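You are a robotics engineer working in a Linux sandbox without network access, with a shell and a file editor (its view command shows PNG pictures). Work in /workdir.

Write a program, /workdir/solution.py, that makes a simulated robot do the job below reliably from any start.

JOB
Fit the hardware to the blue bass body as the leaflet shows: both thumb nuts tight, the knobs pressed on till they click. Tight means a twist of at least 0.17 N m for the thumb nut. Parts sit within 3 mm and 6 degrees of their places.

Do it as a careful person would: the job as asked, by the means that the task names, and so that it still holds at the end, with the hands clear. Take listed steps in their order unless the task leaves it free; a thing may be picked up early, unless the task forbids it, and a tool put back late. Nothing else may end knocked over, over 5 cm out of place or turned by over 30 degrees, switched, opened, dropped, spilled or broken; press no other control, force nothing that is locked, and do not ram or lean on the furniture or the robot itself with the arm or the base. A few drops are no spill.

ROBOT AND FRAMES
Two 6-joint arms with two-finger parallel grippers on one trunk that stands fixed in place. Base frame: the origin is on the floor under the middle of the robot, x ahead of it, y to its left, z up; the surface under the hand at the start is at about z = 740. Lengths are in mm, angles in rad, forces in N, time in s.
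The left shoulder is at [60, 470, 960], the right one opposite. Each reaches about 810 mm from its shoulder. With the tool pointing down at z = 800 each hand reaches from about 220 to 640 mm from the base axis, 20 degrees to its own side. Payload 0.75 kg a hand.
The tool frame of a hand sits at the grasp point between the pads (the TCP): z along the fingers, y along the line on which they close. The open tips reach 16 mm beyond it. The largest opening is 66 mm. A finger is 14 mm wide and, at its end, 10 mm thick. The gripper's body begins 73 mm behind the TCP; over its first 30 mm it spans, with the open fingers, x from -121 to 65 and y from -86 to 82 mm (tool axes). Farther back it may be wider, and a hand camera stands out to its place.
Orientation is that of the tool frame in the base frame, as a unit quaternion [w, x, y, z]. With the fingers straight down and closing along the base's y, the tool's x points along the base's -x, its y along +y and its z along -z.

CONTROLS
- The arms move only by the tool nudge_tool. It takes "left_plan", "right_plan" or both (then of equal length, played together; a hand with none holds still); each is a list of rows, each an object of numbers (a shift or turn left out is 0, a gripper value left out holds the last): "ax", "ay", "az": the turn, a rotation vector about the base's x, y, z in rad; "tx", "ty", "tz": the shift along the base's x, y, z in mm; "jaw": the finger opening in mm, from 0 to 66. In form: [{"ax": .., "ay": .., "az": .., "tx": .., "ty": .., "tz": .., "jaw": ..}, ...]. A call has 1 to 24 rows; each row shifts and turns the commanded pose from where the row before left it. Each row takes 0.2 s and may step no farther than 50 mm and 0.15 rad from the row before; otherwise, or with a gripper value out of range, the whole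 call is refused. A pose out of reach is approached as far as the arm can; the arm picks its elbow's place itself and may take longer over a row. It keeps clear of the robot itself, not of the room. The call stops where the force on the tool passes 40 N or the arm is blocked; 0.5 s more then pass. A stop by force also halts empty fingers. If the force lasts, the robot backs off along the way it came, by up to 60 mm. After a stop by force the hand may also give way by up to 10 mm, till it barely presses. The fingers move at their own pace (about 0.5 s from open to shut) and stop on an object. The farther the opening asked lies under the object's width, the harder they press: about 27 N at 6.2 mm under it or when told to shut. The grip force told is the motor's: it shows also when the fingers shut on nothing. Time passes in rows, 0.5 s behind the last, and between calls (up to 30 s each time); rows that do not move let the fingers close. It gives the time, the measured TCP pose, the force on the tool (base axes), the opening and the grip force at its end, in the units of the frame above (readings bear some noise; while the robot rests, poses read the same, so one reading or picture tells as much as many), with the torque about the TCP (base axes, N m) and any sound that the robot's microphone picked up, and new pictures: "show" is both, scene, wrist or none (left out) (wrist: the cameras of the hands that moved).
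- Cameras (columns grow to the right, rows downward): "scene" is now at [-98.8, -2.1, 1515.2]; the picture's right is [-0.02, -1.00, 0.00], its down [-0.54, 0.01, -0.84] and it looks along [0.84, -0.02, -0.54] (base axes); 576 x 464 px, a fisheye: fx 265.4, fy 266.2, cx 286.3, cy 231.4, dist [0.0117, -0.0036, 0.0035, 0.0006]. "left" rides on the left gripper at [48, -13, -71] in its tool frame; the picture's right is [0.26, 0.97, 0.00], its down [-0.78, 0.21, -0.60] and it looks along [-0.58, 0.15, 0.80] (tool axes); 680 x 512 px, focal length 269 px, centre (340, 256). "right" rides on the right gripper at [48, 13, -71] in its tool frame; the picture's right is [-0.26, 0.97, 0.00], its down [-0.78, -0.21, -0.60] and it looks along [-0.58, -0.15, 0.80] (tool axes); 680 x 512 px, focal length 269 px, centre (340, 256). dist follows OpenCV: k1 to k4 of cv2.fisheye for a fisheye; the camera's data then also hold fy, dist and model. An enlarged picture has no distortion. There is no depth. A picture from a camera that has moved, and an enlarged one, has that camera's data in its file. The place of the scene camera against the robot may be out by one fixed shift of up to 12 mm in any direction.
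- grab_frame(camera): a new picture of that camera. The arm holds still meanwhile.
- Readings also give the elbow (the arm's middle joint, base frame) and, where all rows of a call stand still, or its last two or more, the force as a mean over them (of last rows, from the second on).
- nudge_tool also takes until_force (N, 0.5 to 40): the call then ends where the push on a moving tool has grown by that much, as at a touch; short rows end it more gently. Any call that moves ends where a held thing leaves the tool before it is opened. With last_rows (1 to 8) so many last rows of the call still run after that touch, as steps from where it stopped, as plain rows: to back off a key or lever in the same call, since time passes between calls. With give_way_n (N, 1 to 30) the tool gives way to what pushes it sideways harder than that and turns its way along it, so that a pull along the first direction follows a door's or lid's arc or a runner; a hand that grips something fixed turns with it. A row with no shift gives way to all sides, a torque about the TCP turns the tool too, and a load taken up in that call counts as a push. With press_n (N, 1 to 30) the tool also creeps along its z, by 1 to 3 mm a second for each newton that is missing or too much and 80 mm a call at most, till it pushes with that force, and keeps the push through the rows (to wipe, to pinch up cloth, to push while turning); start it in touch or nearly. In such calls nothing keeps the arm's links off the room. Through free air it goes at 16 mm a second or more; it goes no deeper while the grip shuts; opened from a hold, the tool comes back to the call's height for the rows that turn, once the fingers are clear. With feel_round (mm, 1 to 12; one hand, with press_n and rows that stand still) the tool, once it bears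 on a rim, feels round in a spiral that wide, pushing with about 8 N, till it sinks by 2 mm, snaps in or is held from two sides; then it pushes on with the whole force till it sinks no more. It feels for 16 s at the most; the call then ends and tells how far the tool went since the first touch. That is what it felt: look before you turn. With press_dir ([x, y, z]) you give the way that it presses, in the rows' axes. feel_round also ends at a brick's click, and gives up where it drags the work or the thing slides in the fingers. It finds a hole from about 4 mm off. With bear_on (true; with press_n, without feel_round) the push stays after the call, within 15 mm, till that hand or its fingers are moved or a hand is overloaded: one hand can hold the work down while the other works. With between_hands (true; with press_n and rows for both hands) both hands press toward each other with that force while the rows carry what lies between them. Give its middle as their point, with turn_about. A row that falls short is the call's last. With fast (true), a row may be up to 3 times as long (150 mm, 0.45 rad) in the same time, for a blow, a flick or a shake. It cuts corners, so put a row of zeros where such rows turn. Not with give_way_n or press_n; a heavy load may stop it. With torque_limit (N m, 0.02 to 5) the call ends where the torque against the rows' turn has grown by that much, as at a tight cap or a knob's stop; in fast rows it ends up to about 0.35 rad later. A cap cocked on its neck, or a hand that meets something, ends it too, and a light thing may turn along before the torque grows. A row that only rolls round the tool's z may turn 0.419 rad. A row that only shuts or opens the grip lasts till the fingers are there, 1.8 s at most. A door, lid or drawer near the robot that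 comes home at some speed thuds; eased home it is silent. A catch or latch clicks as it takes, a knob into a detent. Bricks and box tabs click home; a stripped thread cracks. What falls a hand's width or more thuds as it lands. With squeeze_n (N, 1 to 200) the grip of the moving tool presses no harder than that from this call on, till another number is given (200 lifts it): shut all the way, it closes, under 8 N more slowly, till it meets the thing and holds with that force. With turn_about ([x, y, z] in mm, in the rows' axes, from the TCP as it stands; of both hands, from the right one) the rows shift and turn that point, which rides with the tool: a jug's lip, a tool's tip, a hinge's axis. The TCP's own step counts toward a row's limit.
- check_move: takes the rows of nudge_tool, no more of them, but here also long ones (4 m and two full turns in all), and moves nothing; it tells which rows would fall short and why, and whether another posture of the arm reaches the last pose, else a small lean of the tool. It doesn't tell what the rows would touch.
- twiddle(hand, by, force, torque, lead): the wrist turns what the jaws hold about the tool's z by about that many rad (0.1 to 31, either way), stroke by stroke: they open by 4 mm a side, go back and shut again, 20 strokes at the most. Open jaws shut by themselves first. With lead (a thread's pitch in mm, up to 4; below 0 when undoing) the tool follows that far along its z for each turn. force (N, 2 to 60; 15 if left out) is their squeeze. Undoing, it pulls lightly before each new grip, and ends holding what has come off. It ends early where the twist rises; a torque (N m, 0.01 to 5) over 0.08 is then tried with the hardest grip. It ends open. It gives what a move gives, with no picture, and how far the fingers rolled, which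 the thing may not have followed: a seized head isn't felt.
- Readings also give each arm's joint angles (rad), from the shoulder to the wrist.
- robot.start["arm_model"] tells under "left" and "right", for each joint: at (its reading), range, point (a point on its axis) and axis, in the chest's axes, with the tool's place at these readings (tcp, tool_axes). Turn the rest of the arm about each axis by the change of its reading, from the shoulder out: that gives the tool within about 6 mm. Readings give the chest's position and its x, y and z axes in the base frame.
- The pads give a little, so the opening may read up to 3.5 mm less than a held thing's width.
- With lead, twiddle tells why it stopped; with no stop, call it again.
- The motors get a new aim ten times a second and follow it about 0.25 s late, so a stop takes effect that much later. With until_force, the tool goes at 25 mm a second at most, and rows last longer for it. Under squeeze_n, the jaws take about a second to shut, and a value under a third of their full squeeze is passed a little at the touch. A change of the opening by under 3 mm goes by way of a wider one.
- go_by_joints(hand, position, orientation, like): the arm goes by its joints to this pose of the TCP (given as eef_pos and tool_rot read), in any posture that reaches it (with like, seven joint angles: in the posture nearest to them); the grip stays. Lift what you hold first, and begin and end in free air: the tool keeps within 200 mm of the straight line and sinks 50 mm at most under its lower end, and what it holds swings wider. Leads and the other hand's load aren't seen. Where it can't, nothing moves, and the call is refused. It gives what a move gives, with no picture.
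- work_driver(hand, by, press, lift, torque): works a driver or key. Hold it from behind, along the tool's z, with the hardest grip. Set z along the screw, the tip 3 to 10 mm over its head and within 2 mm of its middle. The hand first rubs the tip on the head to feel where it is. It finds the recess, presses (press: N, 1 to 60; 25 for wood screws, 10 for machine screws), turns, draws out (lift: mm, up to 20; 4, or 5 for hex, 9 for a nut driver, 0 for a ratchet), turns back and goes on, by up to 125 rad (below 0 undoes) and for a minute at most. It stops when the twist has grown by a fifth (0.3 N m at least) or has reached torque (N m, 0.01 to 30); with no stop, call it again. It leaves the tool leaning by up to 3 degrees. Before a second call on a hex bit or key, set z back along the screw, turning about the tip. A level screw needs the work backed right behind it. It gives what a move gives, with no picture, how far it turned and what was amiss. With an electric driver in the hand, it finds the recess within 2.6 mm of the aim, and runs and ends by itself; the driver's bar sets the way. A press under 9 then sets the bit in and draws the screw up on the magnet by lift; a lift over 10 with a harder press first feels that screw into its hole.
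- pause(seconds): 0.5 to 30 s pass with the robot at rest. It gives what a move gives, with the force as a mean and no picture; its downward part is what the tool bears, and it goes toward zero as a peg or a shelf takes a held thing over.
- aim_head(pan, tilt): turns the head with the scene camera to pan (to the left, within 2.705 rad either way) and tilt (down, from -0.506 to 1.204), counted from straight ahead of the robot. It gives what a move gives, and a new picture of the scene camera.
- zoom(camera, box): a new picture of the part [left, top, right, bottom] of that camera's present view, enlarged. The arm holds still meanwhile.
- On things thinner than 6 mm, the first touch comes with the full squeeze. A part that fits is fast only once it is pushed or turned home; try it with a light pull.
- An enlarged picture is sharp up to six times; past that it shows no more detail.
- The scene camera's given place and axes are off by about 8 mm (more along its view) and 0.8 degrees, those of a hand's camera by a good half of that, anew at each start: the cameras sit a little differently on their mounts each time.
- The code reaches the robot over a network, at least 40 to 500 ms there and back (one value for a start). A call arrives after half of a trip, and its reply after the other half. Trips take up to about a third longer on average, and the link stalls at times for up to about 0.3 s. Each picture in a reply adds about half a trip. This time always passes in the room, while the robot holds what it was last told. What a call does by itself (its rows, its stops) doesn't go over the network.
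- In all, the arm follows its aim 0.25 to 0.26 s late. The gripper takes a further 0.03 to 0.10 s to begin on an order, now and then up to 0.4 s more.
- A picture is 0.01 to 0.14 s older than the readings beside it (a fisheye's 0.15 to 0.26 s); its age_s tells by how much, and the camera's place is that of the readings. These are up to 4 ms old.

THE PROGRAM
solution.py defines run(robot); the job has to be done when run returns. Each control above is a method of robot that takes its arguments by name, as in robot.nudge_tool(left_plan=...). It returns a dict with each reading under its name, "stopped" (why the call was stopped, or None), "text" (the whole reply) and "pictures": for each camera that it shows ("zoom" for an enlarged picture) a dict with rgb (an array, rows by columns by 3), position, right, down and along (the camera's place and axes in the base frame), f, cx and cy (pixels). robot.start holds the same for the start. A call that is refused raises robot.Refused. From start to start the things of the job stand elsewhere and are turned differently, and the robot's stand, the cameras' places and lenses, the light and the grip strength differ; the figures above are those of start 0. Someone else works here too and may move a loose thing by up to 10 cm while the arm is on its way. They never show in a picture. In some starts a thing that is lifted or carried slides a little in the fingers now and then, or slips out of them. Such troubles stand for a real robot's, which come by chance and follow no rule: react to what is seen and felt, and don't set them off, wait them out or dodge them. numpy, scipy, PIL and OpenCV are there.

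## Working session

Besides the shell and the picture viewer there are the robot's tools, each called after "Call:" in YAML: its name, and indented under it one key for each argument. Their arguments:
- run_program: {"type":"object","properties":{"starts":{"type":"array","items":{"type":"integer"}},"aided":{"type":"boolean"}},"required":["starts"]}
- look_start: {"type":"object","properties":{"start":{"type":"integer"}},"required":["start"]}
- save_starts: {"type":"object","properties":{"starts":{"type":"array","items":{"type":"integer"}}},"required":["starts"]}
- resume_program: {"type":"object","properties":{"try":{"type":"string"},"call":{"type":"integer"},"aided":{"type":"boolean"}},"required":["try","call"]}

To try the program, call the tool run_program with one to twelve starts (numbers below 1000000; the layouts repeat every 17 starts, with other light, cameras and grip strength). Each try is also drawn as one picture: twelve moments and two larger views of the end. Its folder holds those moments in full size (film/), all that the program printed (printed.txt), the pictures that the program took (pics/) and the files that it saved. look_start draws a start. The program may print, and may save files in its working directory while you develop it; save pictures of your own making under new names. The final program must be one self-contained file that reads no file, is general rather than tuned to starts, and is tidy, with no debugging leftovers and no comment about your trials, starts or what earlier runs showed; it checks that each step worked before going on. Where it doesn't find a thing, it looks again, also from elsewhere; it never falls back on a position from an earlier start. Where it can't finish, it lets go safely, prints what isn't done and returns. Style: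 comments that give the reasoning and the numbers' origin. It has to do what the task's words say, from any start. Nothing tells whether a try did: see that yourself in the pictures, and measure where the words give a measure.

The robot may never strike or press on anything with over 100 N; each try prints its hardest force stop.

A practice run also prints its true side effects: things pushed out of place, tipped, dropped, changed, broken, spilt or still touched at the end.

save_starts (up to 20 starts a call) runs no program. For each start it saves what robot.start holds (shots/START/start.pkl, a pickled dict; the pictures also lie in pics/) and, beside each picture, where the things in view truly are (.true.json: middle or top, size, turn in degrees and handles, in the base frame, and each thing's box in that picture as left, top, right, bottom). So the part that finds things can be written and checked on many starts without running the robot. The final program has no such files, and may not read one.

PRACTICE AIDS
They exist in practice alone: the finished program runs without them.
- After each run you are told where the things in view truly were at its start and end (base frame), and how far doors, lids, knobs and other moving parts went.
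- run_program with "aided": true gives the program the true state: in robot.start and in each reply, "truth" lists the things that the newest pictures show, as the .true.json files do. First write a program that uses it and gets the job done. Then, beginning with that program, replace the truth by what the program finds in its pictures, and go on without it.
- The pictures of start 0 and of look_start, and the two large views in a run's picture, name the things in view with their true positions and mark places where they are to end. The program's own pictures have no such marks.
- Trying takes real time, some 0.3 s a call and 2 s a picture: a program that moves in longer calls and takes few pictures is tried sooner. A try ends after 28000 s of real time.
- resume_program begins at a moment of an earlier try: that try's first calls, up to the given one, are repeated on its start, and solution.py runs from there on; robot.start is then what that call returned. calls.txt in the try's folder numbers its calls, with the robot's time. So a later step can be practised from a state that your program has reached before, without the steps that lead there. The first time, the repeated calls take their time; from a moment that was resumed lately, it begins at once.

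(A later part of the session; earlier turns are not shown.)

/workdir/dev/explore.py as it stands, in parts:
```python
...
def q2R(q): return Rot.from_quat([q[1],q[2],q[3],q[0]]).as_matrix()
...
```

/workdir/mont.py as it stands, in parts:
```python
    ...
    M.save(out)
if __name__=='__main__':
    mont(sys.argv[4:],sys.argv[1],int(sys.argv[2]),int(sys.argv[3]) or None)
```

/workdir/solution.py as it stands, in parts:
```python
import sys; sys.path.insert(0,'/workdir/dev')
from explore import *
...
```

View /workdir/pics/m.png

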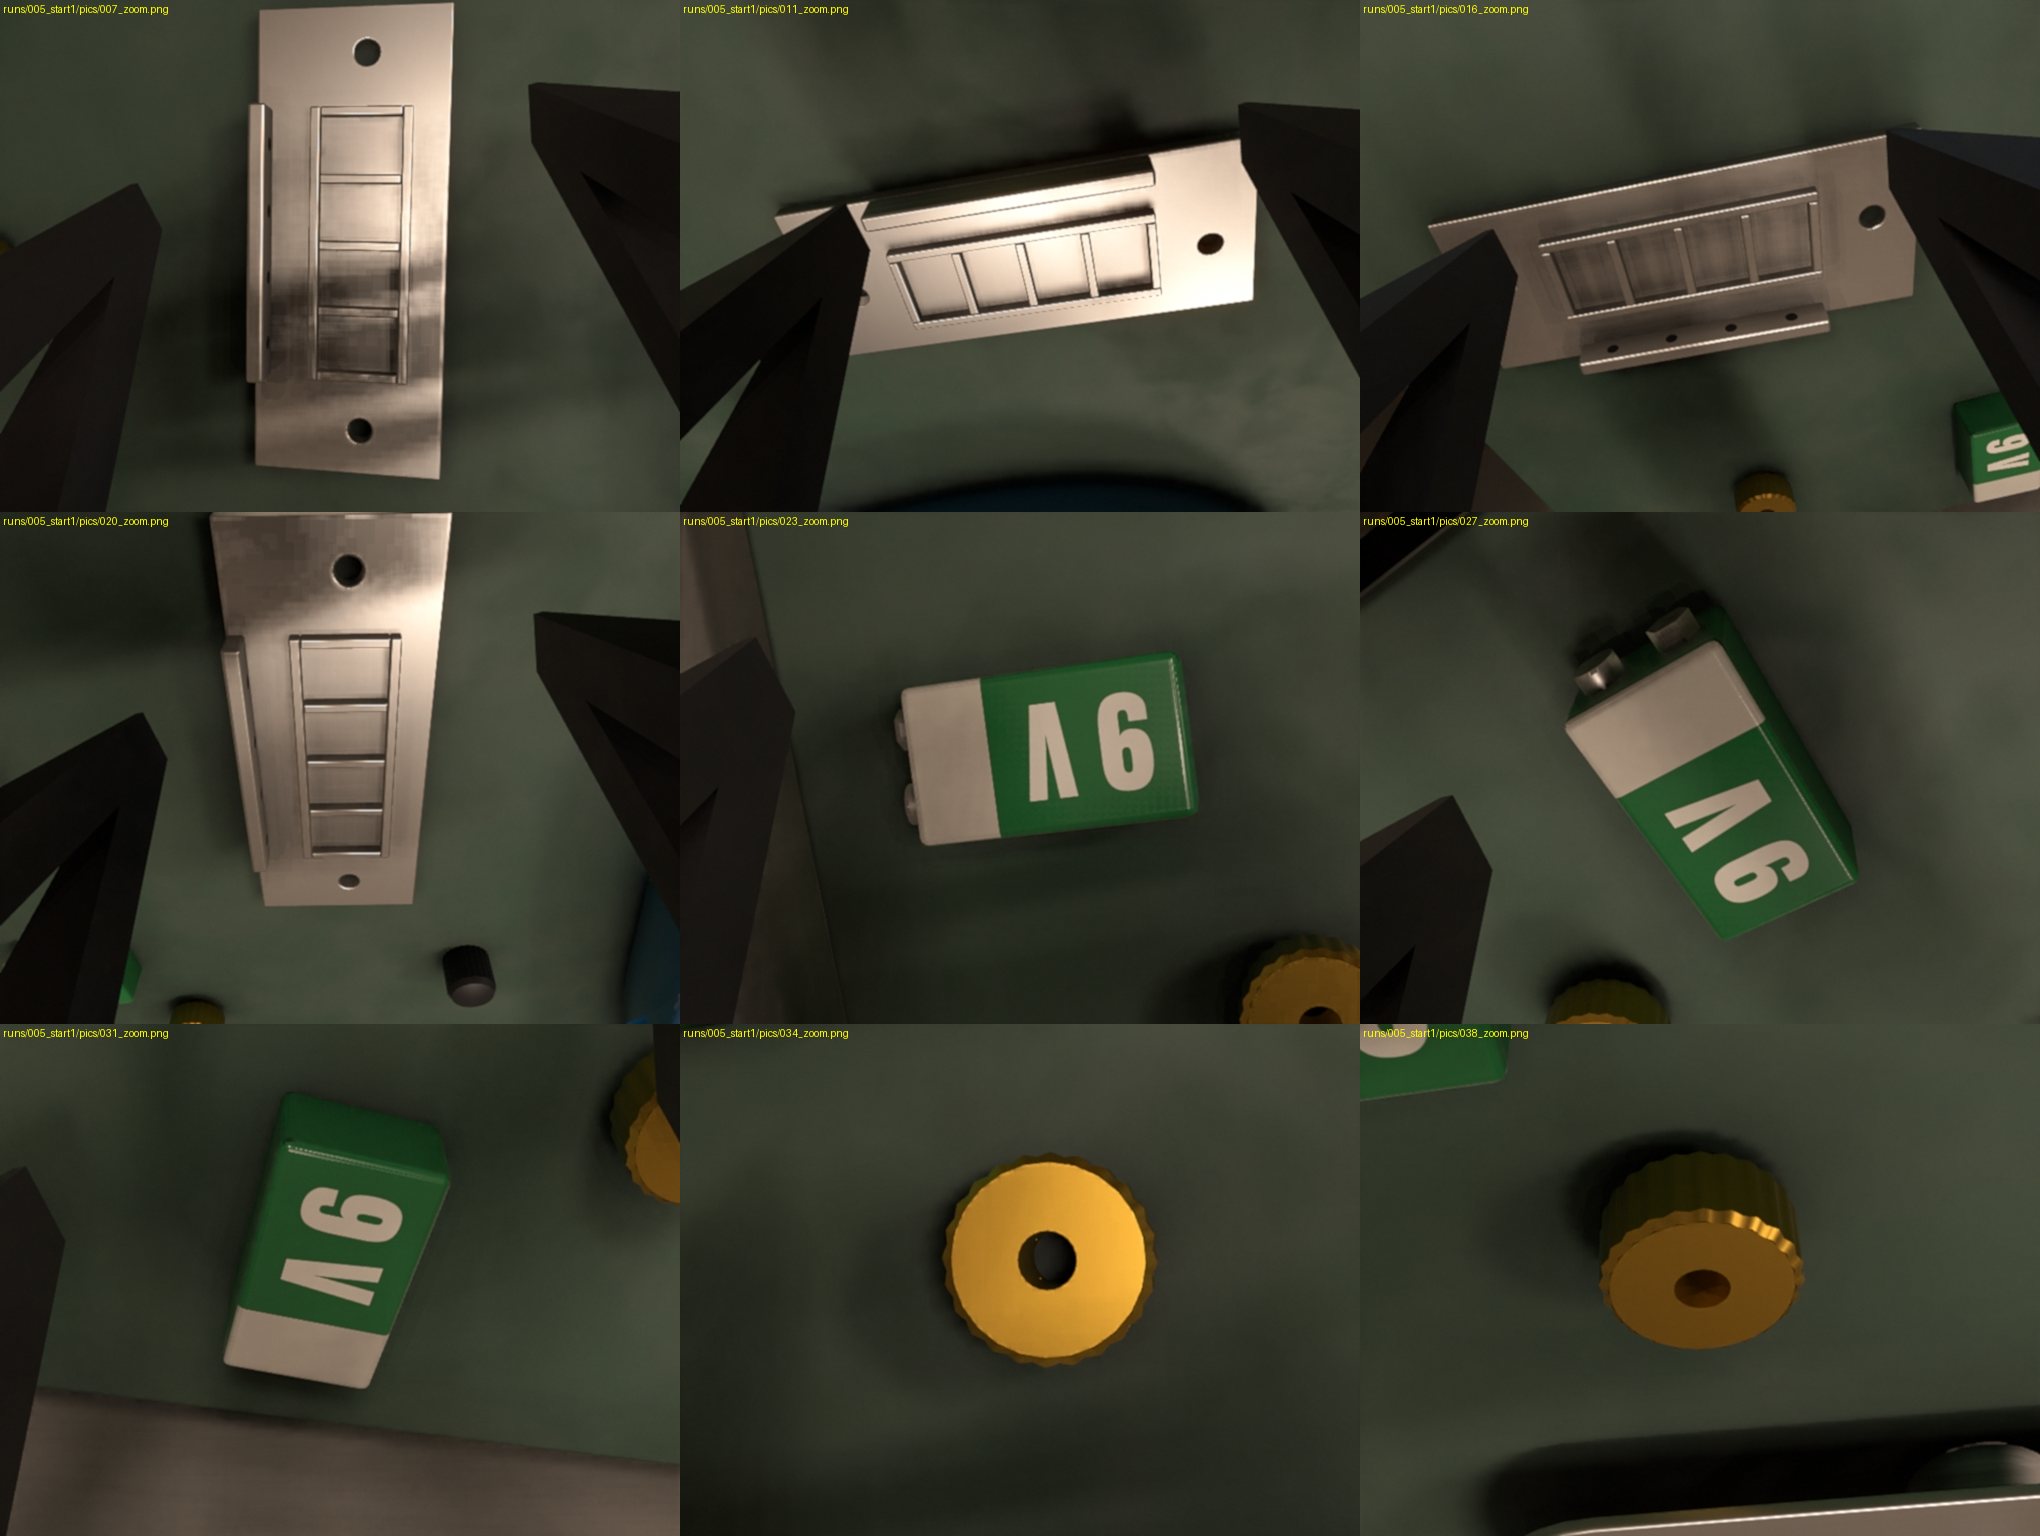

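View /workdir/pics/m2.png

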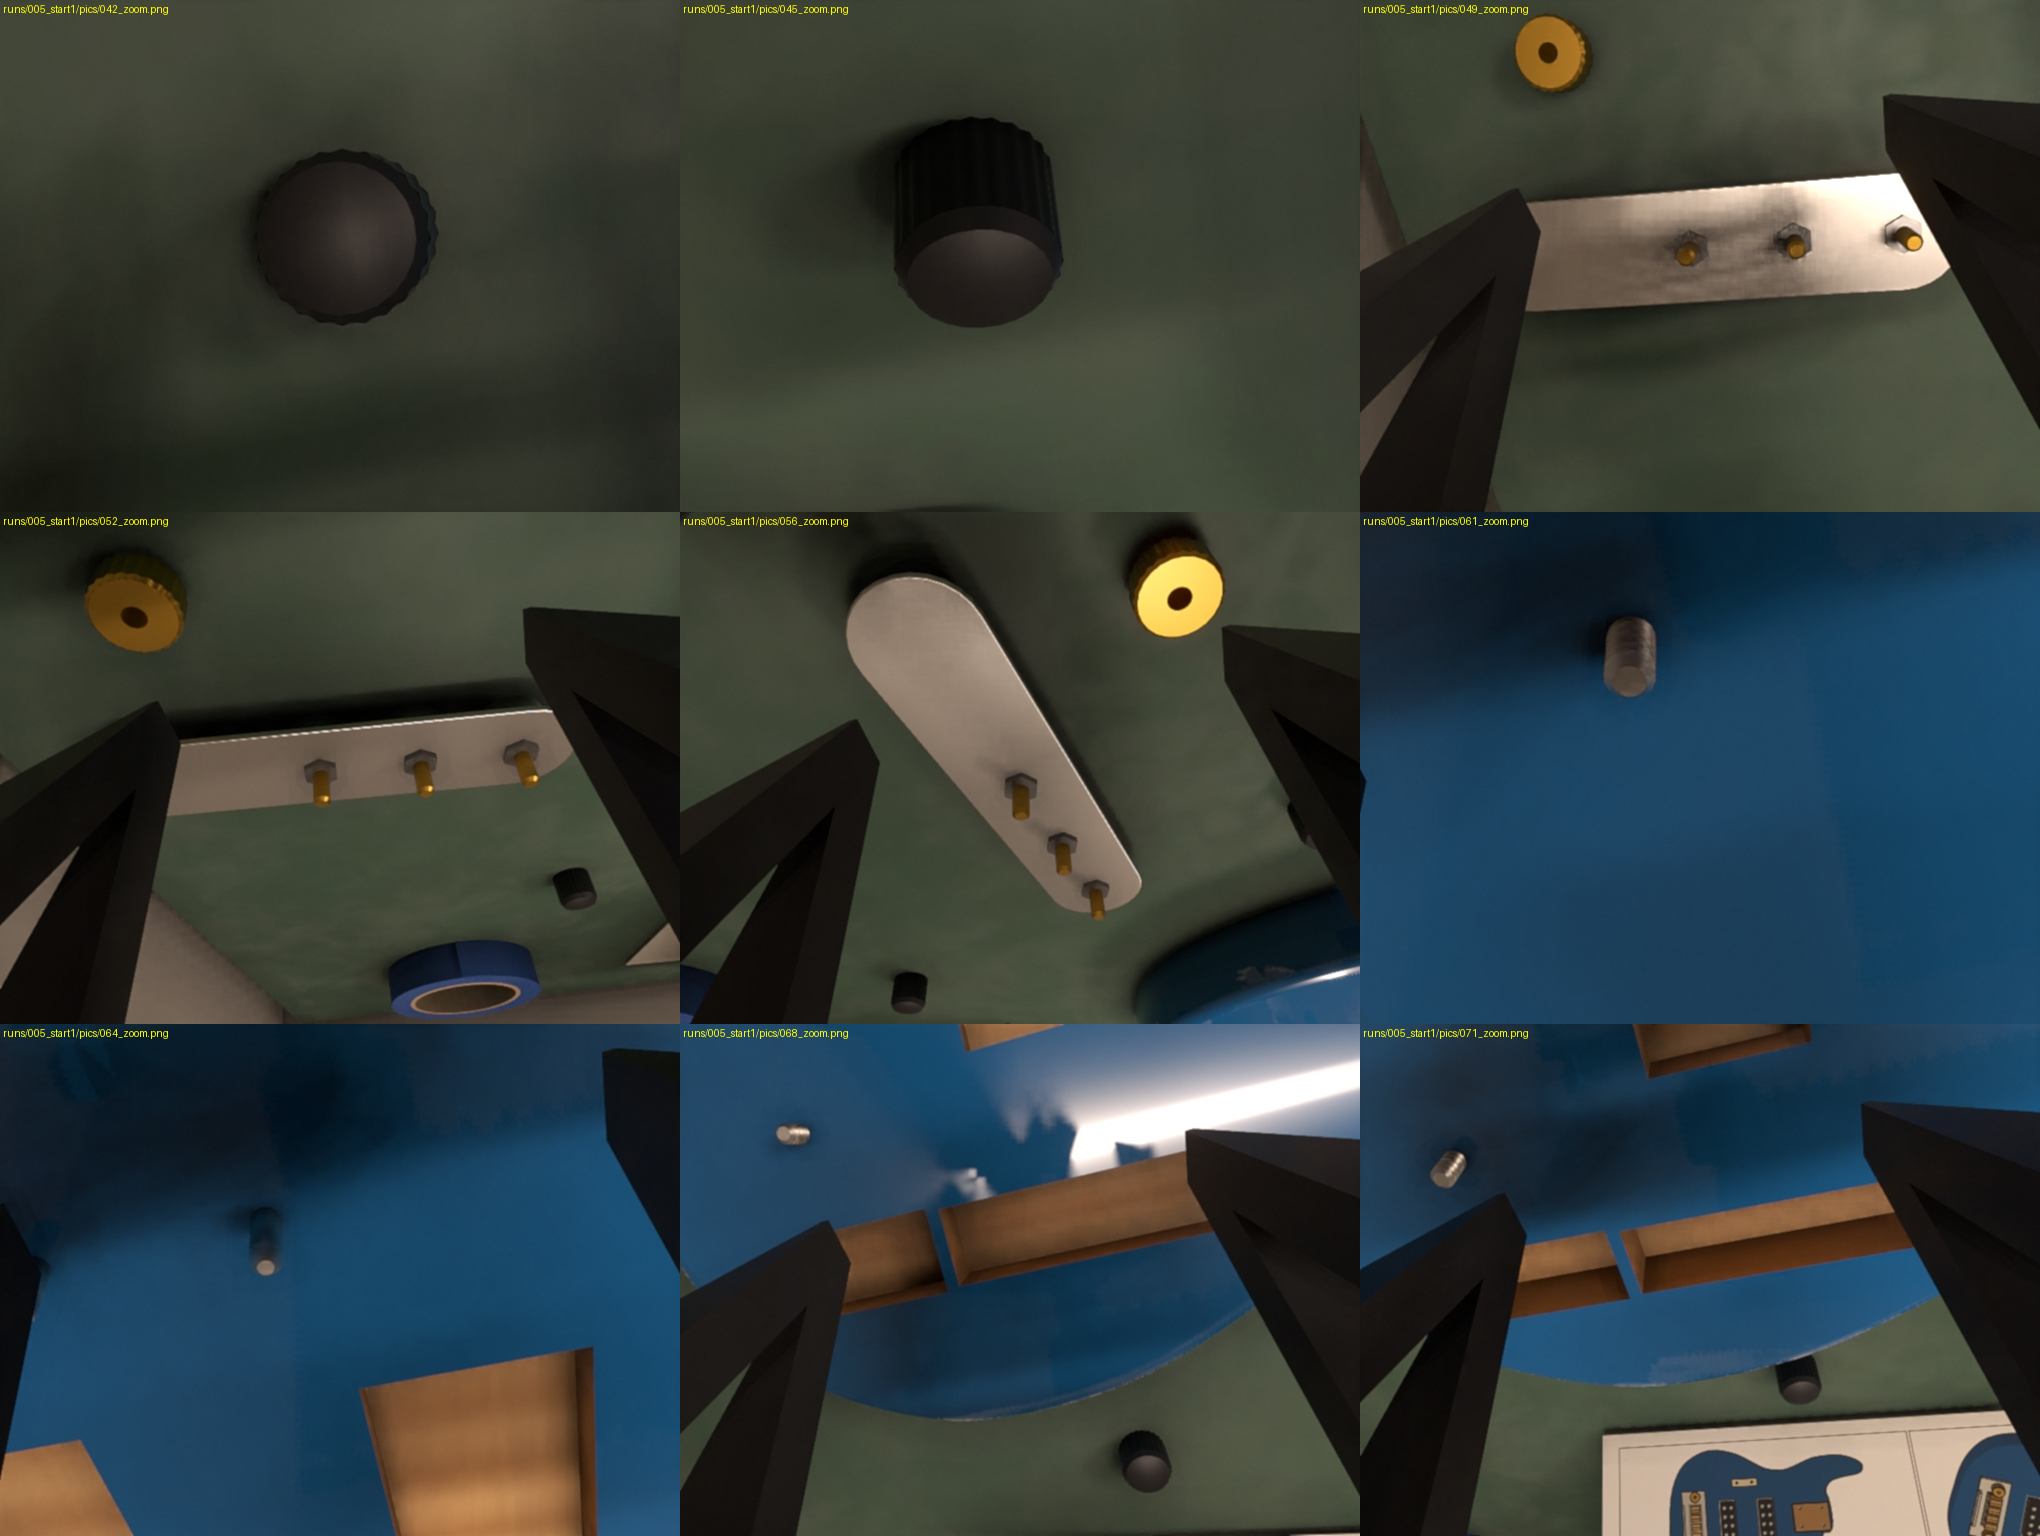

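View /workdir/pics/m3.png

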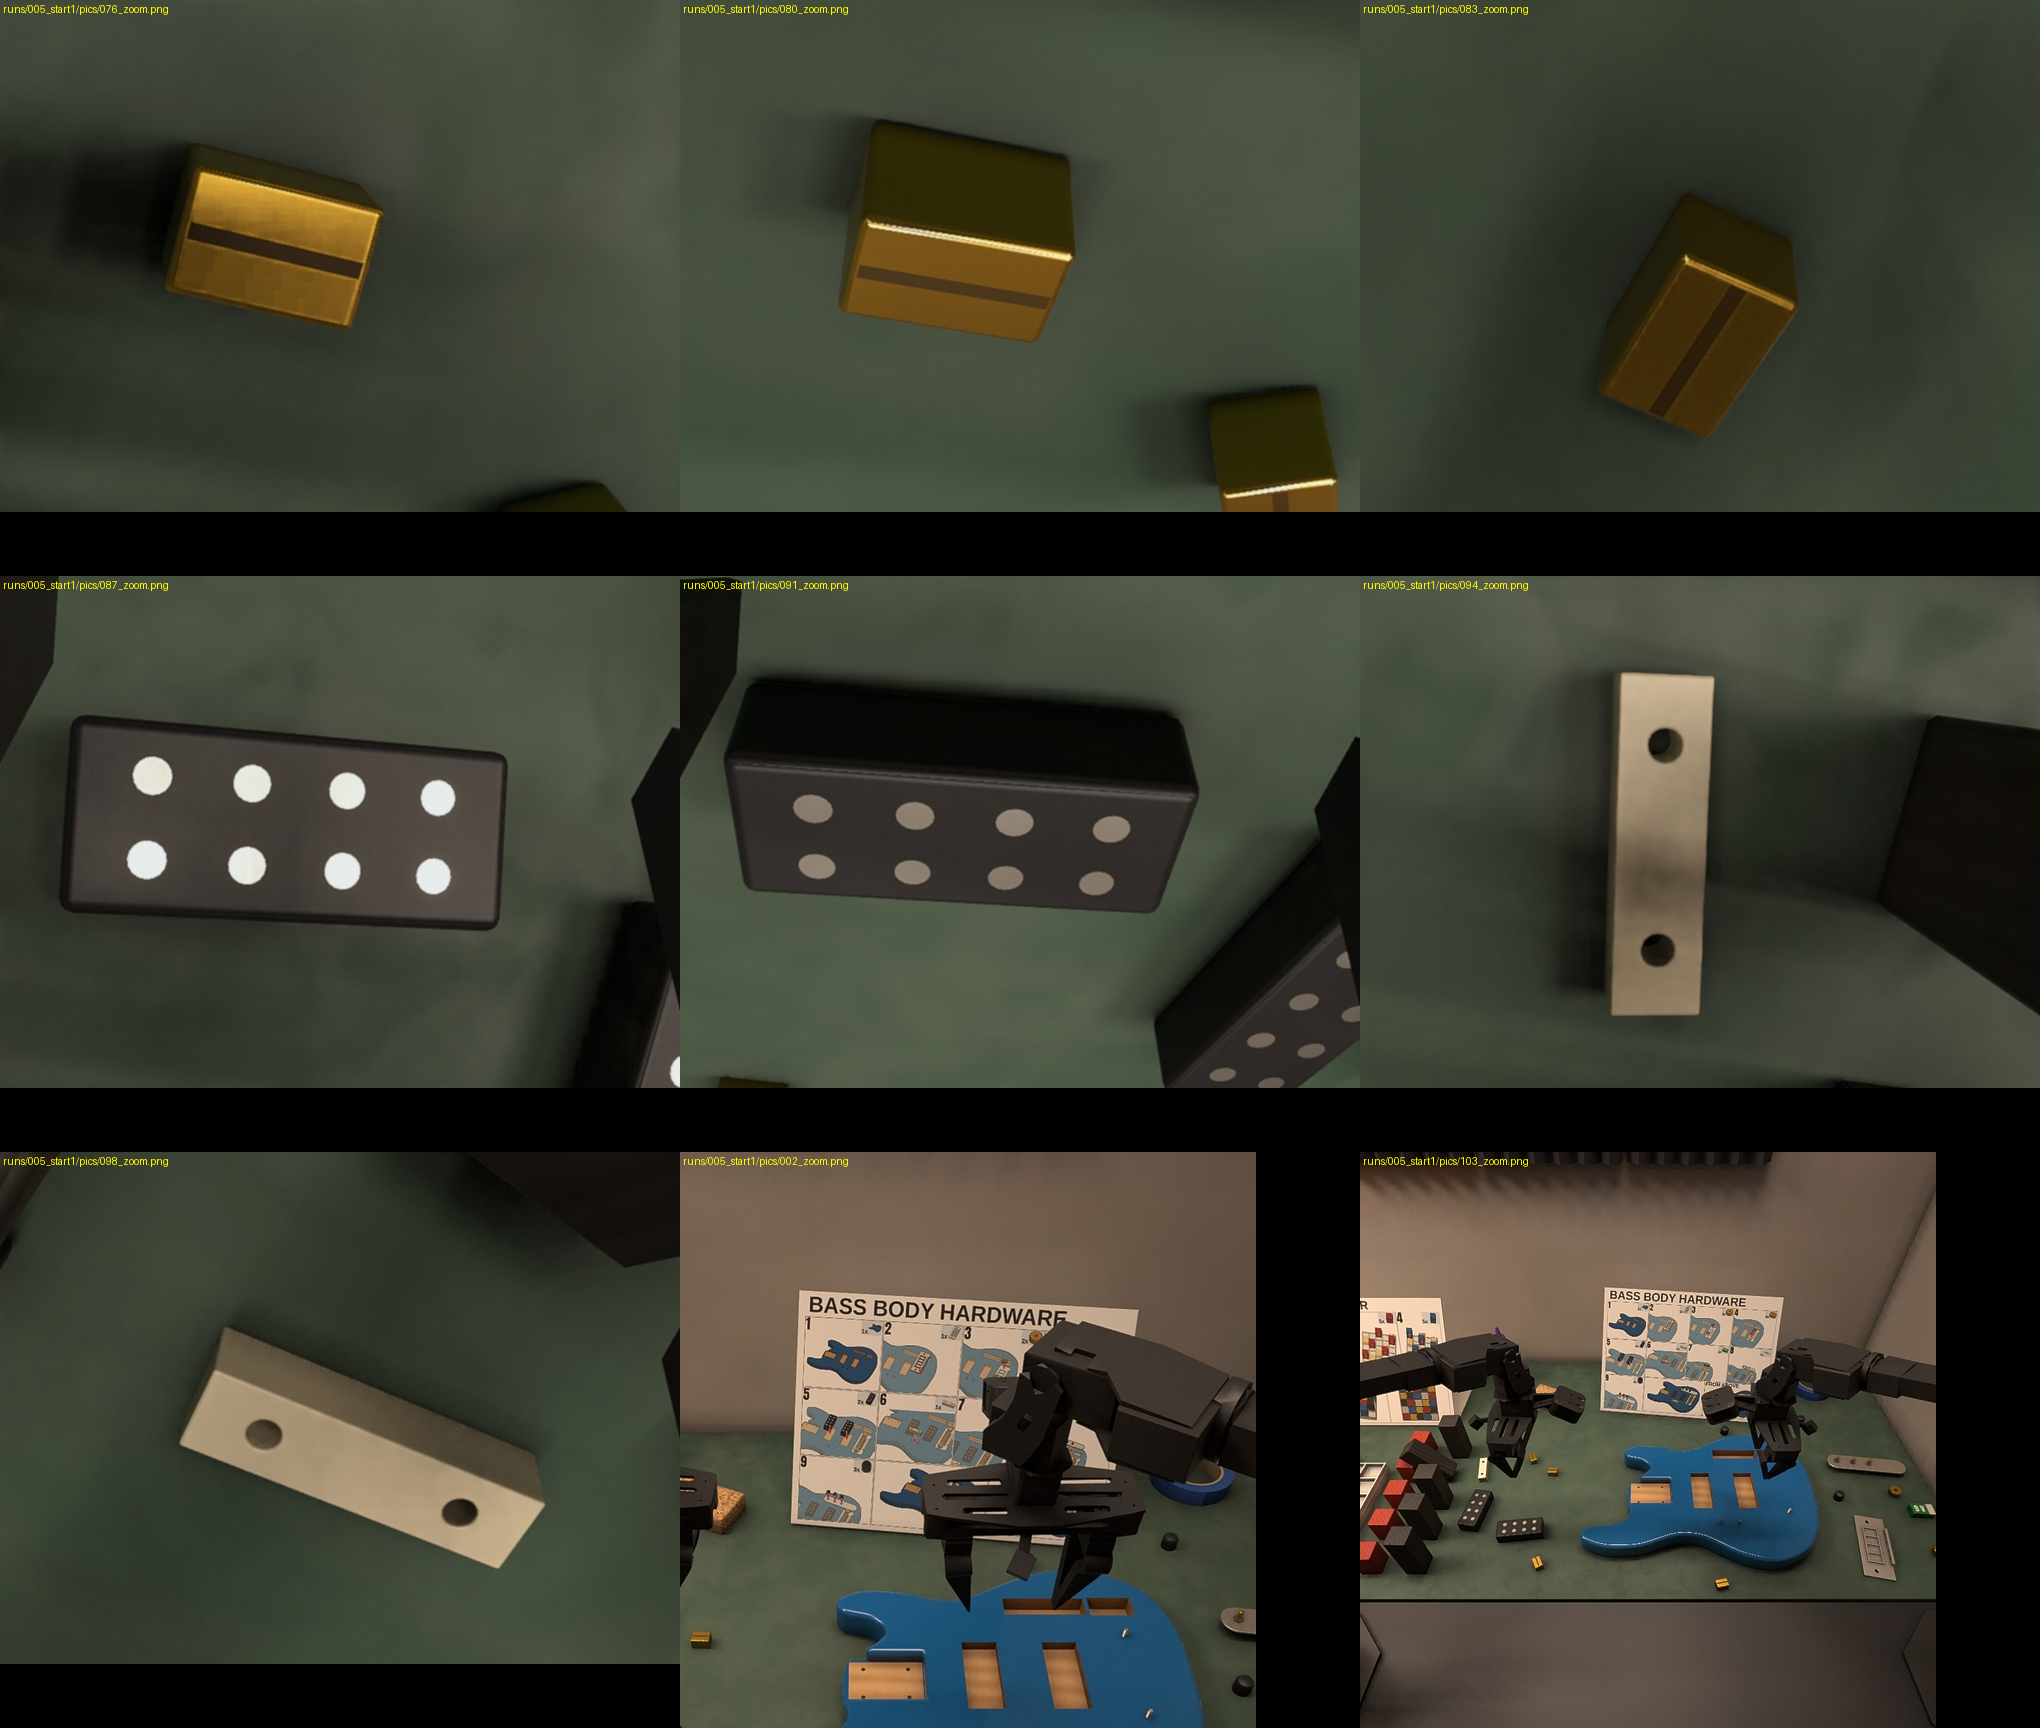

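```bash
cd /workdir
cat > dev/kin0.py <<'E'
import numpy as np, pickle
from scipy.spatial.transform import Rotation as Rot
J=[0,1,3,4,5,6]
class Kin:
    def __init__(s,m,chest):
        s.q0=np.array(m['at'])[J]; s.pt=np.array(m['point'])[J]+chest; s.ax=np.array(m['axis'])[J]; s.ax/=np.linalg.norm(s.ax,axis=1)[:,None]
        s.p=np.array(m['tcp'])+chest; s.R=Rot.from_matrix(np.array(m['tool_axes']).T).as_matrix()
    def fk(s,q,full=False):
        R=np.eye(3); t=np.zeros(3); A=[];P=[]
        for i in range(6):
            A.append(R@s.ax[i]); P.append(R@s.pt[i]+t)
            Ri=Rot.from_rotvec(s.ax[i]*(q[i]-s.q0[i])).as_matrix()
            t=t+R@(s.pt[i]-Ri@s.pt[i]); R=R@Ri
        p=R@s.p+t; Rt=R@s.R
        if full: return p,Rt,np.array(A),np.array(P)
        return p,Rt
    def jac(s,q):
        p,R,A,P=s.fk(q,True)
        return np.vstack([np.cross(A,p-P).T,A.T])
    def ik(s,p,R,q):
        q=np.array(q,float)
        for _ in range(50):
            p1,R1=s.fk(q); e=np.r_[p-p1,Rot.from_matrix(R@R1.T).as_rotvec()]
            if np.abs(e[:3]).max()<1e-4 and np.abs(e[3:]).max()<1e-6: break
            q+=np.linalg.solve(s.jac(q),e).clip(-.3,.3)
        return q
E
python3 - <<'E'
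import sys; sys.path.insert(0,'dev')
from kin0 import *; from explore import q2R
np.set_printoptions(precision=1,suppress=True,linewidth=150)
L=pickle.load(open('runs/005_start1/log.pkl','rb'))
st=L[0][2]
K={h:Kin(st['arm_model'][h],np.array([0,0,960.])) for h in('left','right')}
for name,kw,r,pics,tag,cmd in L[1:]:
    if name!='grab_frame' or kw['camera']=='scene': continue
    h=kw['camera']; q=np.array(r[h+'_joint angles'])[J]
    p,R=K[h].fk(q)
    qc=K[h].ik(*cmd[h],q)
    print(h[0],tag,p-r[h+'_eef_pos'],np.degrees(Rot.from_matrix(R@q2R(r[h+'_tool_rot']).T).as_rotvec()),'q-qc mrad',(q-qc)*1000, r[h+'_ft_force'])
print(r['chest position'])
E
```

```text
r bridge [-0.4  0.2  0.1] [ 0.1 -0.   0.1] q-qc mrad [-10.7 -22.   24.2   8.8  -4.7 -12.5] [-6.4, -0.6, 0.7]
r bridge [ 0.2 -0.3  0.1] [ 0.1 -0.  -0. ] q-qc mrad [-12.4  -4.1 -17.1  20.3  53.7 -31.5] [5.3, -0.3, -3.3]
r bridge [ 0.3 -0.   0.2] [ 0. -0.  0.] q-qc mrad [ 10.3 -25.6  11.7 -27.2  17.6  34.6] [-5.7, -1.4, 1.0]
r bridge [ 0.5  0.4 -0.1] [ 0.  -0.1  0. ] q-qc mrad [-14.6 -18.2  -0.3  22.8  23.2 -31.7] [5.2, 0.8, -4.2]
r battery [-0.1  0.1  0.4] [ 0.1 -0.1  0.1] q-qc mrad [  9.7 -23.   25.4  26.2   1.8  18. ] [-11.7, 6.2, 2.0]
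r battery [-0.1  0.1 -0.2] [0.1 0.  0. ] q-qc mrad [ 47.8   5.3 -24.9  25.1  62.1  40.4] [5.8, 10.2, 4.0]
r battery [0.2 0.3 0.1] [-0.1  0.  -0. ] q-qc mrad [ 15.   -5.9  14.1  -4.   -5.2 -50.3] [8.9, 1.5, -4.1]
r nut [ 0.  -0.1 -0. ] [ 0.  -0.1 -0. ] q-qc mrad [-13.3 -16.2  20.5  12.5  -3.7  -7.2] [-10.3, 2.1, 2.8]
r nut [-0.2 -0.1 -0.2] [ 0.1 -0.  -0.1] q-qc mrad [-15.2  -1.7   3.3  39.6  20.9 -49.6] [7.1, -1.0, -4.3]
r knob [0.5 0.2 0.5] [ 0.  -0.2  0. ] q-qc mrad [ -8.  -19.3  21.9   8.4  -6.   -4.9] [-9.2, -0.9, 1.2]
r knob [ 0.3 -0.2  0.3] [-0.  -0.  -0.1] q-qc mrad [-20.1  -2.4   6.8  46.9   5.  -57.1] [6.4, 1.0, -4.1]
r plate [-0.3 -0.1 -0.4] [0.1 0.1 0. ] q-qc mrad [ -8.6 -28.   43.2  18.5 -15.4  -4.8] [-11.9, 1.7, 1.9]
r plate [ 0.  -0.1 -0.1] [ 0.1  0.  -0. ] q-qc mrad [-13.7  -0.9   1.5  48.   20.  -56.5] [8.2, 0.0, -4.6]
r plate [0.  0.3 0.1] [ 0.1 -0.   0.1] q-qc mrad [ -6.5  -0.3 -10.1   9.   41.8  -3.6] [-8.2, 2.8, 0.1]
r stud [-0.1  0.   0.2] [-0.1  0.   0. ] q-qc mrad [ -6.  -27.6   9.1  11.5   7.2 -11.8] [1.6, 0.5, 3.4]
r pins [ 0.  -0.  -0.1] [-0.1  0.   0. ] q-qc mrad [ -6.8 -19.5  27.3   2.3 -12.9  -6.7] [-5.0, -6.1, 0.8]
r cav [-0.2 -0.1  0. ] [-0.   0.  -0.1] q-qc mrad [ -8.4 -12.6  29.3  65.9 -40.4  58.1] [-4.8, -2.4, -0.1]
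r cav [ 0.3 -0.1  0.1] [ 0.1 -0.  -0. ] q-qc mrad [ -0.7  -9.6  47.5   6.6 -26.1  -6.8] [10.7, 6.4, -2.9]
l saddle [ 0.3 -0.1  0.2] [-0.  -0.1  0.1] q-qc mrad [ 3.3 -5.9  8.5  2.4 -5.1 10. ] [-14.7, 7.5, 0.4]
l saddle [-0.3 -0.4 -0.2] [ 0.   0.  -0.1] q-qc mrad [ -0.2  15.8  14.8   3.1 -15.1  -1.2] [5.8, -3.5, -4.5]
l saddle [-0.  -0.4 -0.3] [-0.1 -0.1  0.1] q-qc mrad [ -3.8  -3.    1.2  23.8  20.8 -12. ] [-8.5, 3.4, 1.3]
l pickup [-0.2 -0.2  0.3] [-0.  -0.  -0.1] q-qc mrad [  3.5   6.1  19.7   0.4 -16.2  -0.7] [7.7, -4.0, -5.2]
l pickup [ 0.7 -0.2  0.1] [-0.1 -0.   0. ] q-qc mrad [ 1.4  3.3  5.  -2.5 -0.6 -1.5] [4.8, -6.1, -3.6]
l rest [-0.3 -0.5 -0.1] [-0. -0. -0.] q-qc mrad [ -1.  -18.4  20.1   9.6  -7.8   3.2] [-12.3, 4.0, -0.1]
l rest [0.3 0.  0.1] [ 0.1  0.  -0. ] q-qc mrad [ -2.1  15.7  -3.2  17.9  25.6 -12. ] [9.4, -1.7, -2.8]
[0.0, 0.2, 959.8]
```

```bash
cd /workdir; cat > dev/util.py <<'E'
import numpy as np, json, glob, cv2, pickle, os
from PIL import Image
from scipy.spatial.transform import Rotation as Rot
np.set_printoptions(precision=2,suppress=True,linewidth=160)
def load(f):
    f=f.replace('.png','').replace('.json','')
    d=json.load(open(f+'.json')); d={k:(np.array(v) if isinstance(v,list) else v) for k,v in d.items()}
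    d['rgb']=np.array(Image.open(f+'.png').convert('RGB')); d['name']=f
    return d
def camT(d):
    T=np.eye(4); T[:3,:3]=Rot.from_matrix(np.stack([d['right'],d['down'],d['along']],1)).as_matrix(); T[:3,3]=d['position']; return T
def proj(d,Tco,P):
    Q=P@Tco[:3,:3].T+Tco[:3,3]
    return np.stack([d['cx']+d['f']*Q[...,0]/Q[...,2],d['cy']+d['f']*Q[...,1]/Q[...,2]],-1)
def rectify(d,Tco,xr,yr,z,s):
    "rows: x falling, columns: y falling (as seen from the robot)"
    X,Y=np.meshgrid(np.arange(xr[1],xr[0],-1/s),np.arange(yr[1],yr[0],-1/s),indexing='ij')
    u=proj(d,Tco,np.stack([X,Y,np.full_like(X,z)],-1)).astype(np.float32)
    return cv2.remap(d['rgb'],u[...,0]-.5,u[...,1]-.5,cv2.INTER_CUBIC)
def grid(im,xr,yr,s,step):
    im=im.copy()
    for x in np.arange(np.ceil(xr[0]/step)*step,xr[1],step):
        r=int(round((xr[1]-x)*s)); im[r:r+1,::3]=(255,255,0); cv2.putText(im,'%g'%x,(0,r),0,.35,(255,255,255))
    for y in np.arange(np.ceil(yr[0]/step)*step,yr[1],step):
        c=int(round((yr[1]-y)*s)); im[::3,c:c+1]=(255,255,0); cv2.putText(im,'%g'%y,(c,10),0,.35,(255,255,255))
    return im
def save(im,f='/workdir/pics/m.png'): Image.fromarray(im).save(f)
E
python3 - <<'E'
import sys; sys.path.insert(0,'dev')
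from util import *
d=load('runs/004_start1/pics/008_right')
xr,yr=(260,620),(-380,130)
save(grid(rectify(d,np.linalg.inv(camT(d)),xr,yr,784,2),xr,yr,2,20))
E
```

```text
(no output)
```

View /workdir/pics/m.png

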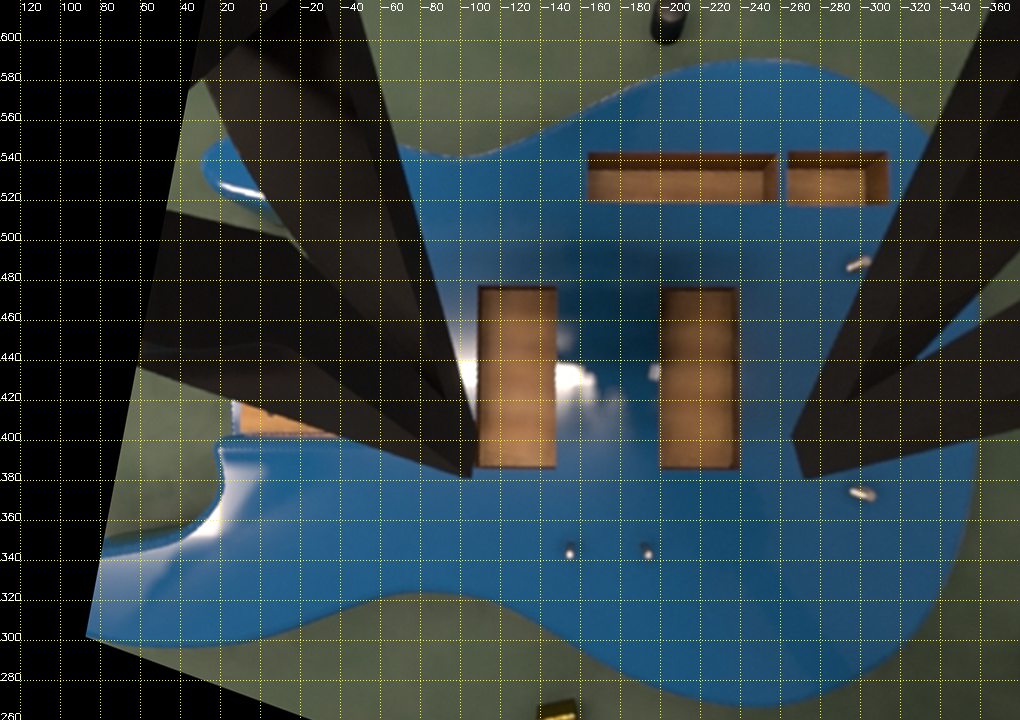

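```bash
cd /workdir; cat > dev/ba_body.py <<'E'
import sys; sys.path.insert(0,'/workdir/dev')
from util import *
from scipy.optimize import least_squares
from scipy.ndimage import map_coordinates, gaussian_filter, gaussian_filter1d
def expT(d):
    T=np.eye(4); T[:3,:3]=Rot.from_rotvec(d[3:]).as_matrix(); T[:3,3]=d[:3]; return T
# rect: x0,x1,y0,y1 in body frame (origin: middle of the rear pickup pocket)
G0=np.array([[-45.7,45.7,-19.8,19.8],[-45.7,45.7,71.2,110.8],[87.7,112.7,-39,56],[85.7,113,-95,-44]])
def samples(G,n=None):
    P=[];N=[];S=[]
    for k,(x0,x1,y0,y1) in enumerate(G):
        for j,(a,b,nn) in enumerate([((x0,y0),(x0,y1),(1,0)),((x1,y0),(x1,y1),(-1,0)),((x0,y0),(x1,y0),(0,1)),((x0,y1),(x1,y1),(0,-1))]):
            L0=abs((G0[k,3]-G0[k,2]) if j<2 else (G0[k,1]-G0[k,0])); m=int(L0/2.5)
            for t in (np.arange(m)+1)/(m+1):
                P.append([a[0]+t*(b[0]-a[0]),a[1]+t*(b[1]-a[1]),0]);N.append([*nn,0]);S.append(k*4+j)
    return np.array(P),np.array(N,float),np.array(S)
def feat(d):
    if 'F' not in d:
        I=gaussian_filter(d['rgb'].astype(float),(.6,.6,0)); d['I']=I
        d['F']=(I[...,0]-I[...,2])/(I[...,0]+I[...,2]+10)
    return d['F']
def normals(d,T,P,N):
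    u=proj(d,T,P); t=proj(d,T,P+np.cross(N,[0,0,1])*.1)-u; n=np.stack([-t[:,1],t[:,0]],1); n/=np.linalg.norm(n,axis=1)[:,None]
    n*=np.sign(((proj(d,T,P+N*.1)-u)*n).sum(1))[:,None]
    return u,n
def search(d,T,P,N,R,fine):
    u,n=normals(d,T,P,N); s=np.arange(-R-2,R+2.01,.5)
    X=u[:,None]+s[None,:,None]*n[:,None]
    ok=(X[...,0].min(1)>2)&(X[...,0].max(1)<678)&(X[...,1].min(1)>2)&(X[...,1].max(1)<510)&((P@T[2,:3]+T[2,3])>20)
    F=map_coordinates(feat(d),[X[...,1]-.5,X[...,0]-.5],order=1)
    g=np.gradient(F,axis=1); k=g[:,4:-4].argmax(1)+4; i=np.arange(len(P))
    ok&=(F[i,k+4]-F[i,k-4]>.3)&(F[i,k+4]>.15)&(F[i,k-4]<-.1)
    if fine:
        # mixing-linear edge: project the colour on the difference of both sides
        u2=u+s[k][:,None]*n; s2=np.arange(-3,3.01,.25); X=u2[:,None]+s2[None,:,None]*n[:,None]
        C=np.stack([map_coordinates(d['I'][...,c],[X[...,1]-.5,X[...,0]-.5],order=1) for c in range(3)],-1)
        f=C[...,0]-C[...,2]
        g2=gaussian_filter1d(f,2,axis=1,order=1); kk=g2[:,2:-2].argmax(1)+2
        a,b,c=g2[i,kk-1],g2[i,kk],g2[i,kk+1]
        return u2+(s2[kk]+.25*np.clip(.5*(a-c)/(a-2*b+c-1e-9),-1,1))[:,None]*n,n,ok
    return u+s[k][:,None]*n,n,ok
def fitpose(ds,T,G):
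    P,N,S=samples(G)
    # coarse: shift search
    best=(-1,None)
    d=ds[0]
    for dx in np.arange(-20,21,2.):
        for dy in np.arange(-20,21,2.):
            Tt=T@expT([dx,dy,0,0,0,0]); ua=proj(d,Tt,P+N*2); ub=proj(d,Tt,P-N*2)
            f=lambda u: map_coordinates(feat(d),[u[:,1],u[:,0]],order=0)
            sc=(f(ua)-f(ub)).sum()
            if sc>best[0]: best=(sc,Tt)
    T=best[1]
    for it,R in enumerate([10,8,5,3,3,2]):
        M=[(d,)+search(d,T,P,N,R*(1 if it>3 else d['f']/269),it>2) for d in ds]
        def res(x):
            Tt=T@expT(x*[1,1,1,.01,.01,.01]); return np.concatenate([((proj(d,Tt,P[ok])-e[ok])*n[ok]).sum(1) for d,e,n,ok in M]+[x*.02])
        o=least_squares(res,np.zeros(6),loss='soft_l1',f_scale=.5); T=T@expT(o.x*[1,1,1,.01,.01,.01])
    return T,M,np.median(np.abs(o.fun)),np.linalg.inv(o.jac.T@o.jac)
if __name__=='__main__':
    fs=sorted(glob.glob('/workdir/runs/004_start1/pics/*_right.png'))[1:]
    Two=np.eye(4); Two[:3,3]=[431.3,-219.3,784]
    V=[]
    for f in fs:
        k=int(os.path.basename(f)[:3]); ds=[load(f),load(f.replace('%03d_right'%k,'%03d_zoom'%(k+1)))]
        T,M,e,C=fitpose(ds,np.linalg.inv(camT(ds[0]))@Two,G0); V.append([ds,T,M]); print(k,[m[3].sum() for m in M],e)
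    G=G0.copy()
    for rnd in range(2):
        def unpack(x):
            return x[:16].reshape(4,4),x[16:].reshape(-1,6)*[1,1,1,.01,.01,.01]
        def res(x):
            G,D=unpack(x); P,N,S=samples(G); out=[[100*(G[0,0]+G[0,1]),100*(G[0,2]+G[0,3]),100*((G[1,2]+G[1,3])/2-91)]]
            for (ds,T,M),dl in zip(V,D):
                Tt=T@expT(dl); out+=[((proj(d,Tt,P[ok])-e[ok])*n[ok]).sum(1) for d,e,n,ok in M]
            return np.concatenate(out)
        o=least_squares(res,np.r_[G.ravel(),np.zeros(6*len(V))],loss='soft_l1',f_scale=.3,max_nfev=15)
        G,D=unpack(o.x); print(G,np.median(np.abs(o.fun))); print('size',G[:,1]-G[:,0],G[:,3]-G[:,2],'mid',(G[:,1]+G[:,0])/2,(G[:,3]+G[:,2])/2)
        P,N,S=samples(G)
        for v,dl in zip(V,D):
            v[1]=v[1]@expT(dl); v[2]=[(d,)+search(d,v[1],P,N,2,True) for d in v[0]]
    for ds,T,M in V:
        Tn=camT(ds[0]); Tt=Two@np.linalg.inv(T)
        print(ds[0]['name'][-9:],Tn[:3,3],'dpos',Tt[:3,3]-Tn[:3,3],'drot',np.degrees(Rot.from_matrix(Tt[:3,:3]@Tn[:3,:3].T).as_rotvec()))
    pickle.dump([(ds[0]['name'],T) for ds,T,M in V],open('/workdir/dev/body_views.pkl','wb'))
E
time python3 dev/ba_body.py
```

```text
3 [np.int64(307), np.int64(166)] 0.2342148662716806
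8 [np.int64(306), np.int64(139)] 0.2556311240579896
13 [np.int64(297), np.int64(247)] 0.3008273186006078
17 [np.int64(227), np.int64(161)] 0.3123487535097612
22 [np.int64(179), np.int64(146)] 0.39229735392340004
27 [np.int64(277), np.int64(228)] 0.3108653258262153
32 [np.int64(255), np.int64(225)] 0.32132494181671933
38 [np.int64(223), np.int64(185)] 0.2816996567718155
43 [np.int64(241), np.int64(210)] 0.31441919811998925
48 [np.int64(265), np.int64(116)] 0.3493308091936602
52 [np.int64(286), np.int64(249)] 0.35947514787726315
57 [np.int64(269), np.int64(279)] 0.278578243631439
62 [np.int64(238), np.int64(166)] 0.31932531141353665
[[-45.61  45.61 -19.95  19.96]
 [-45.75  45.62  70.92 110.95]
 [ 87.81 113.44 -39.84  56.23]
 [ 86.64 114.55 -95.38 -44.34]] 0.1285390116317992
size [91.21 91.37 25.64 27.91] [39.91 40.03 96.06 51.04] mid [ -0.    -0.06 100.63 100.59] [  0.    90.94   8.19 -69.86]
[[-45.75  45.75 -20.01  20.01]
 [-45.8   45.71  71.   111.  ]
 [ 88.19 114.02 -40.14  56.31]
 [ 87.1  115.26 -96.1  -44.67]] 0.12237920145471384
size [91.5  91.51 25.83 28.15] [40.02 40.   96.46 51.42] mid [ -0.    -0.04 101.11 101.18] [ -0.    91.     8.08 -70.39]
003_right [ 376.6 -160.5 1035.9] dpos [-8.3  -0.9   0.32] drot [ 0.06 -2.24  0.91]
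008_right [ 430.7 -158.7 1018.2] dpos [-9.73 -0.43 -1.68] drot [ 0.08 -2.27  0.35]
013_right [ 329.7 -240.   970.4] dpos [-8.87 -3.48  1.41] drot [ 0.09 -2.3   2.03]
017_right [ 387.3 -270.9  952.9] dpos [-7.53 -3.93  1.36] drot [-0.3  -2.18  2.03]
022_right [ 480.7 -238.6  960. ] dpos [-5.56 -2.5   0.19] drot [-0.59 -1.85  1.44]
027_right [ 407.  -236.7  965.2] dpos [-6.57 -1.01  2.18] drot [-0.14 -2.23  1.85]
032_right [ 425.2 -152.6  963.9] dpos [-10.63  -1.55   2.87] drot [ 0.21 -2.6   1.89]
038_right [ 452.2 -249.4  971.8] dpos [-6.09  1.64  4.18] drot [-0.33 -2.31  1.83]
043_right [ 390.5 -119.1  952.8] dpos [-8.51 -0.74  1.47] drot [ 0.36 -2.3   1.74]
048_right [ 311.8 -119.7  926.8] dpos [-10.08  -1.5    1.82] drot [ 0.88 -2.09  2.11]
052_right [ 363.1 -186.6  941.6] dpos [-10.22  -0.36   4.03] drot [ 0.56 -1.81  2.94]
057_right [ 307.7 -332.9  960.4] dpos [-7.19 -3.86  2.59] drot [-0.5  -2.26  2.  ]
062_right [ 387.5 -267.5  953.7] dpos [-7.58 -3.85  1.46] drot [-0.28 -2.16  2.04]
real	0m17.826s
user	0m20.737s
sys	0m0.791s
```

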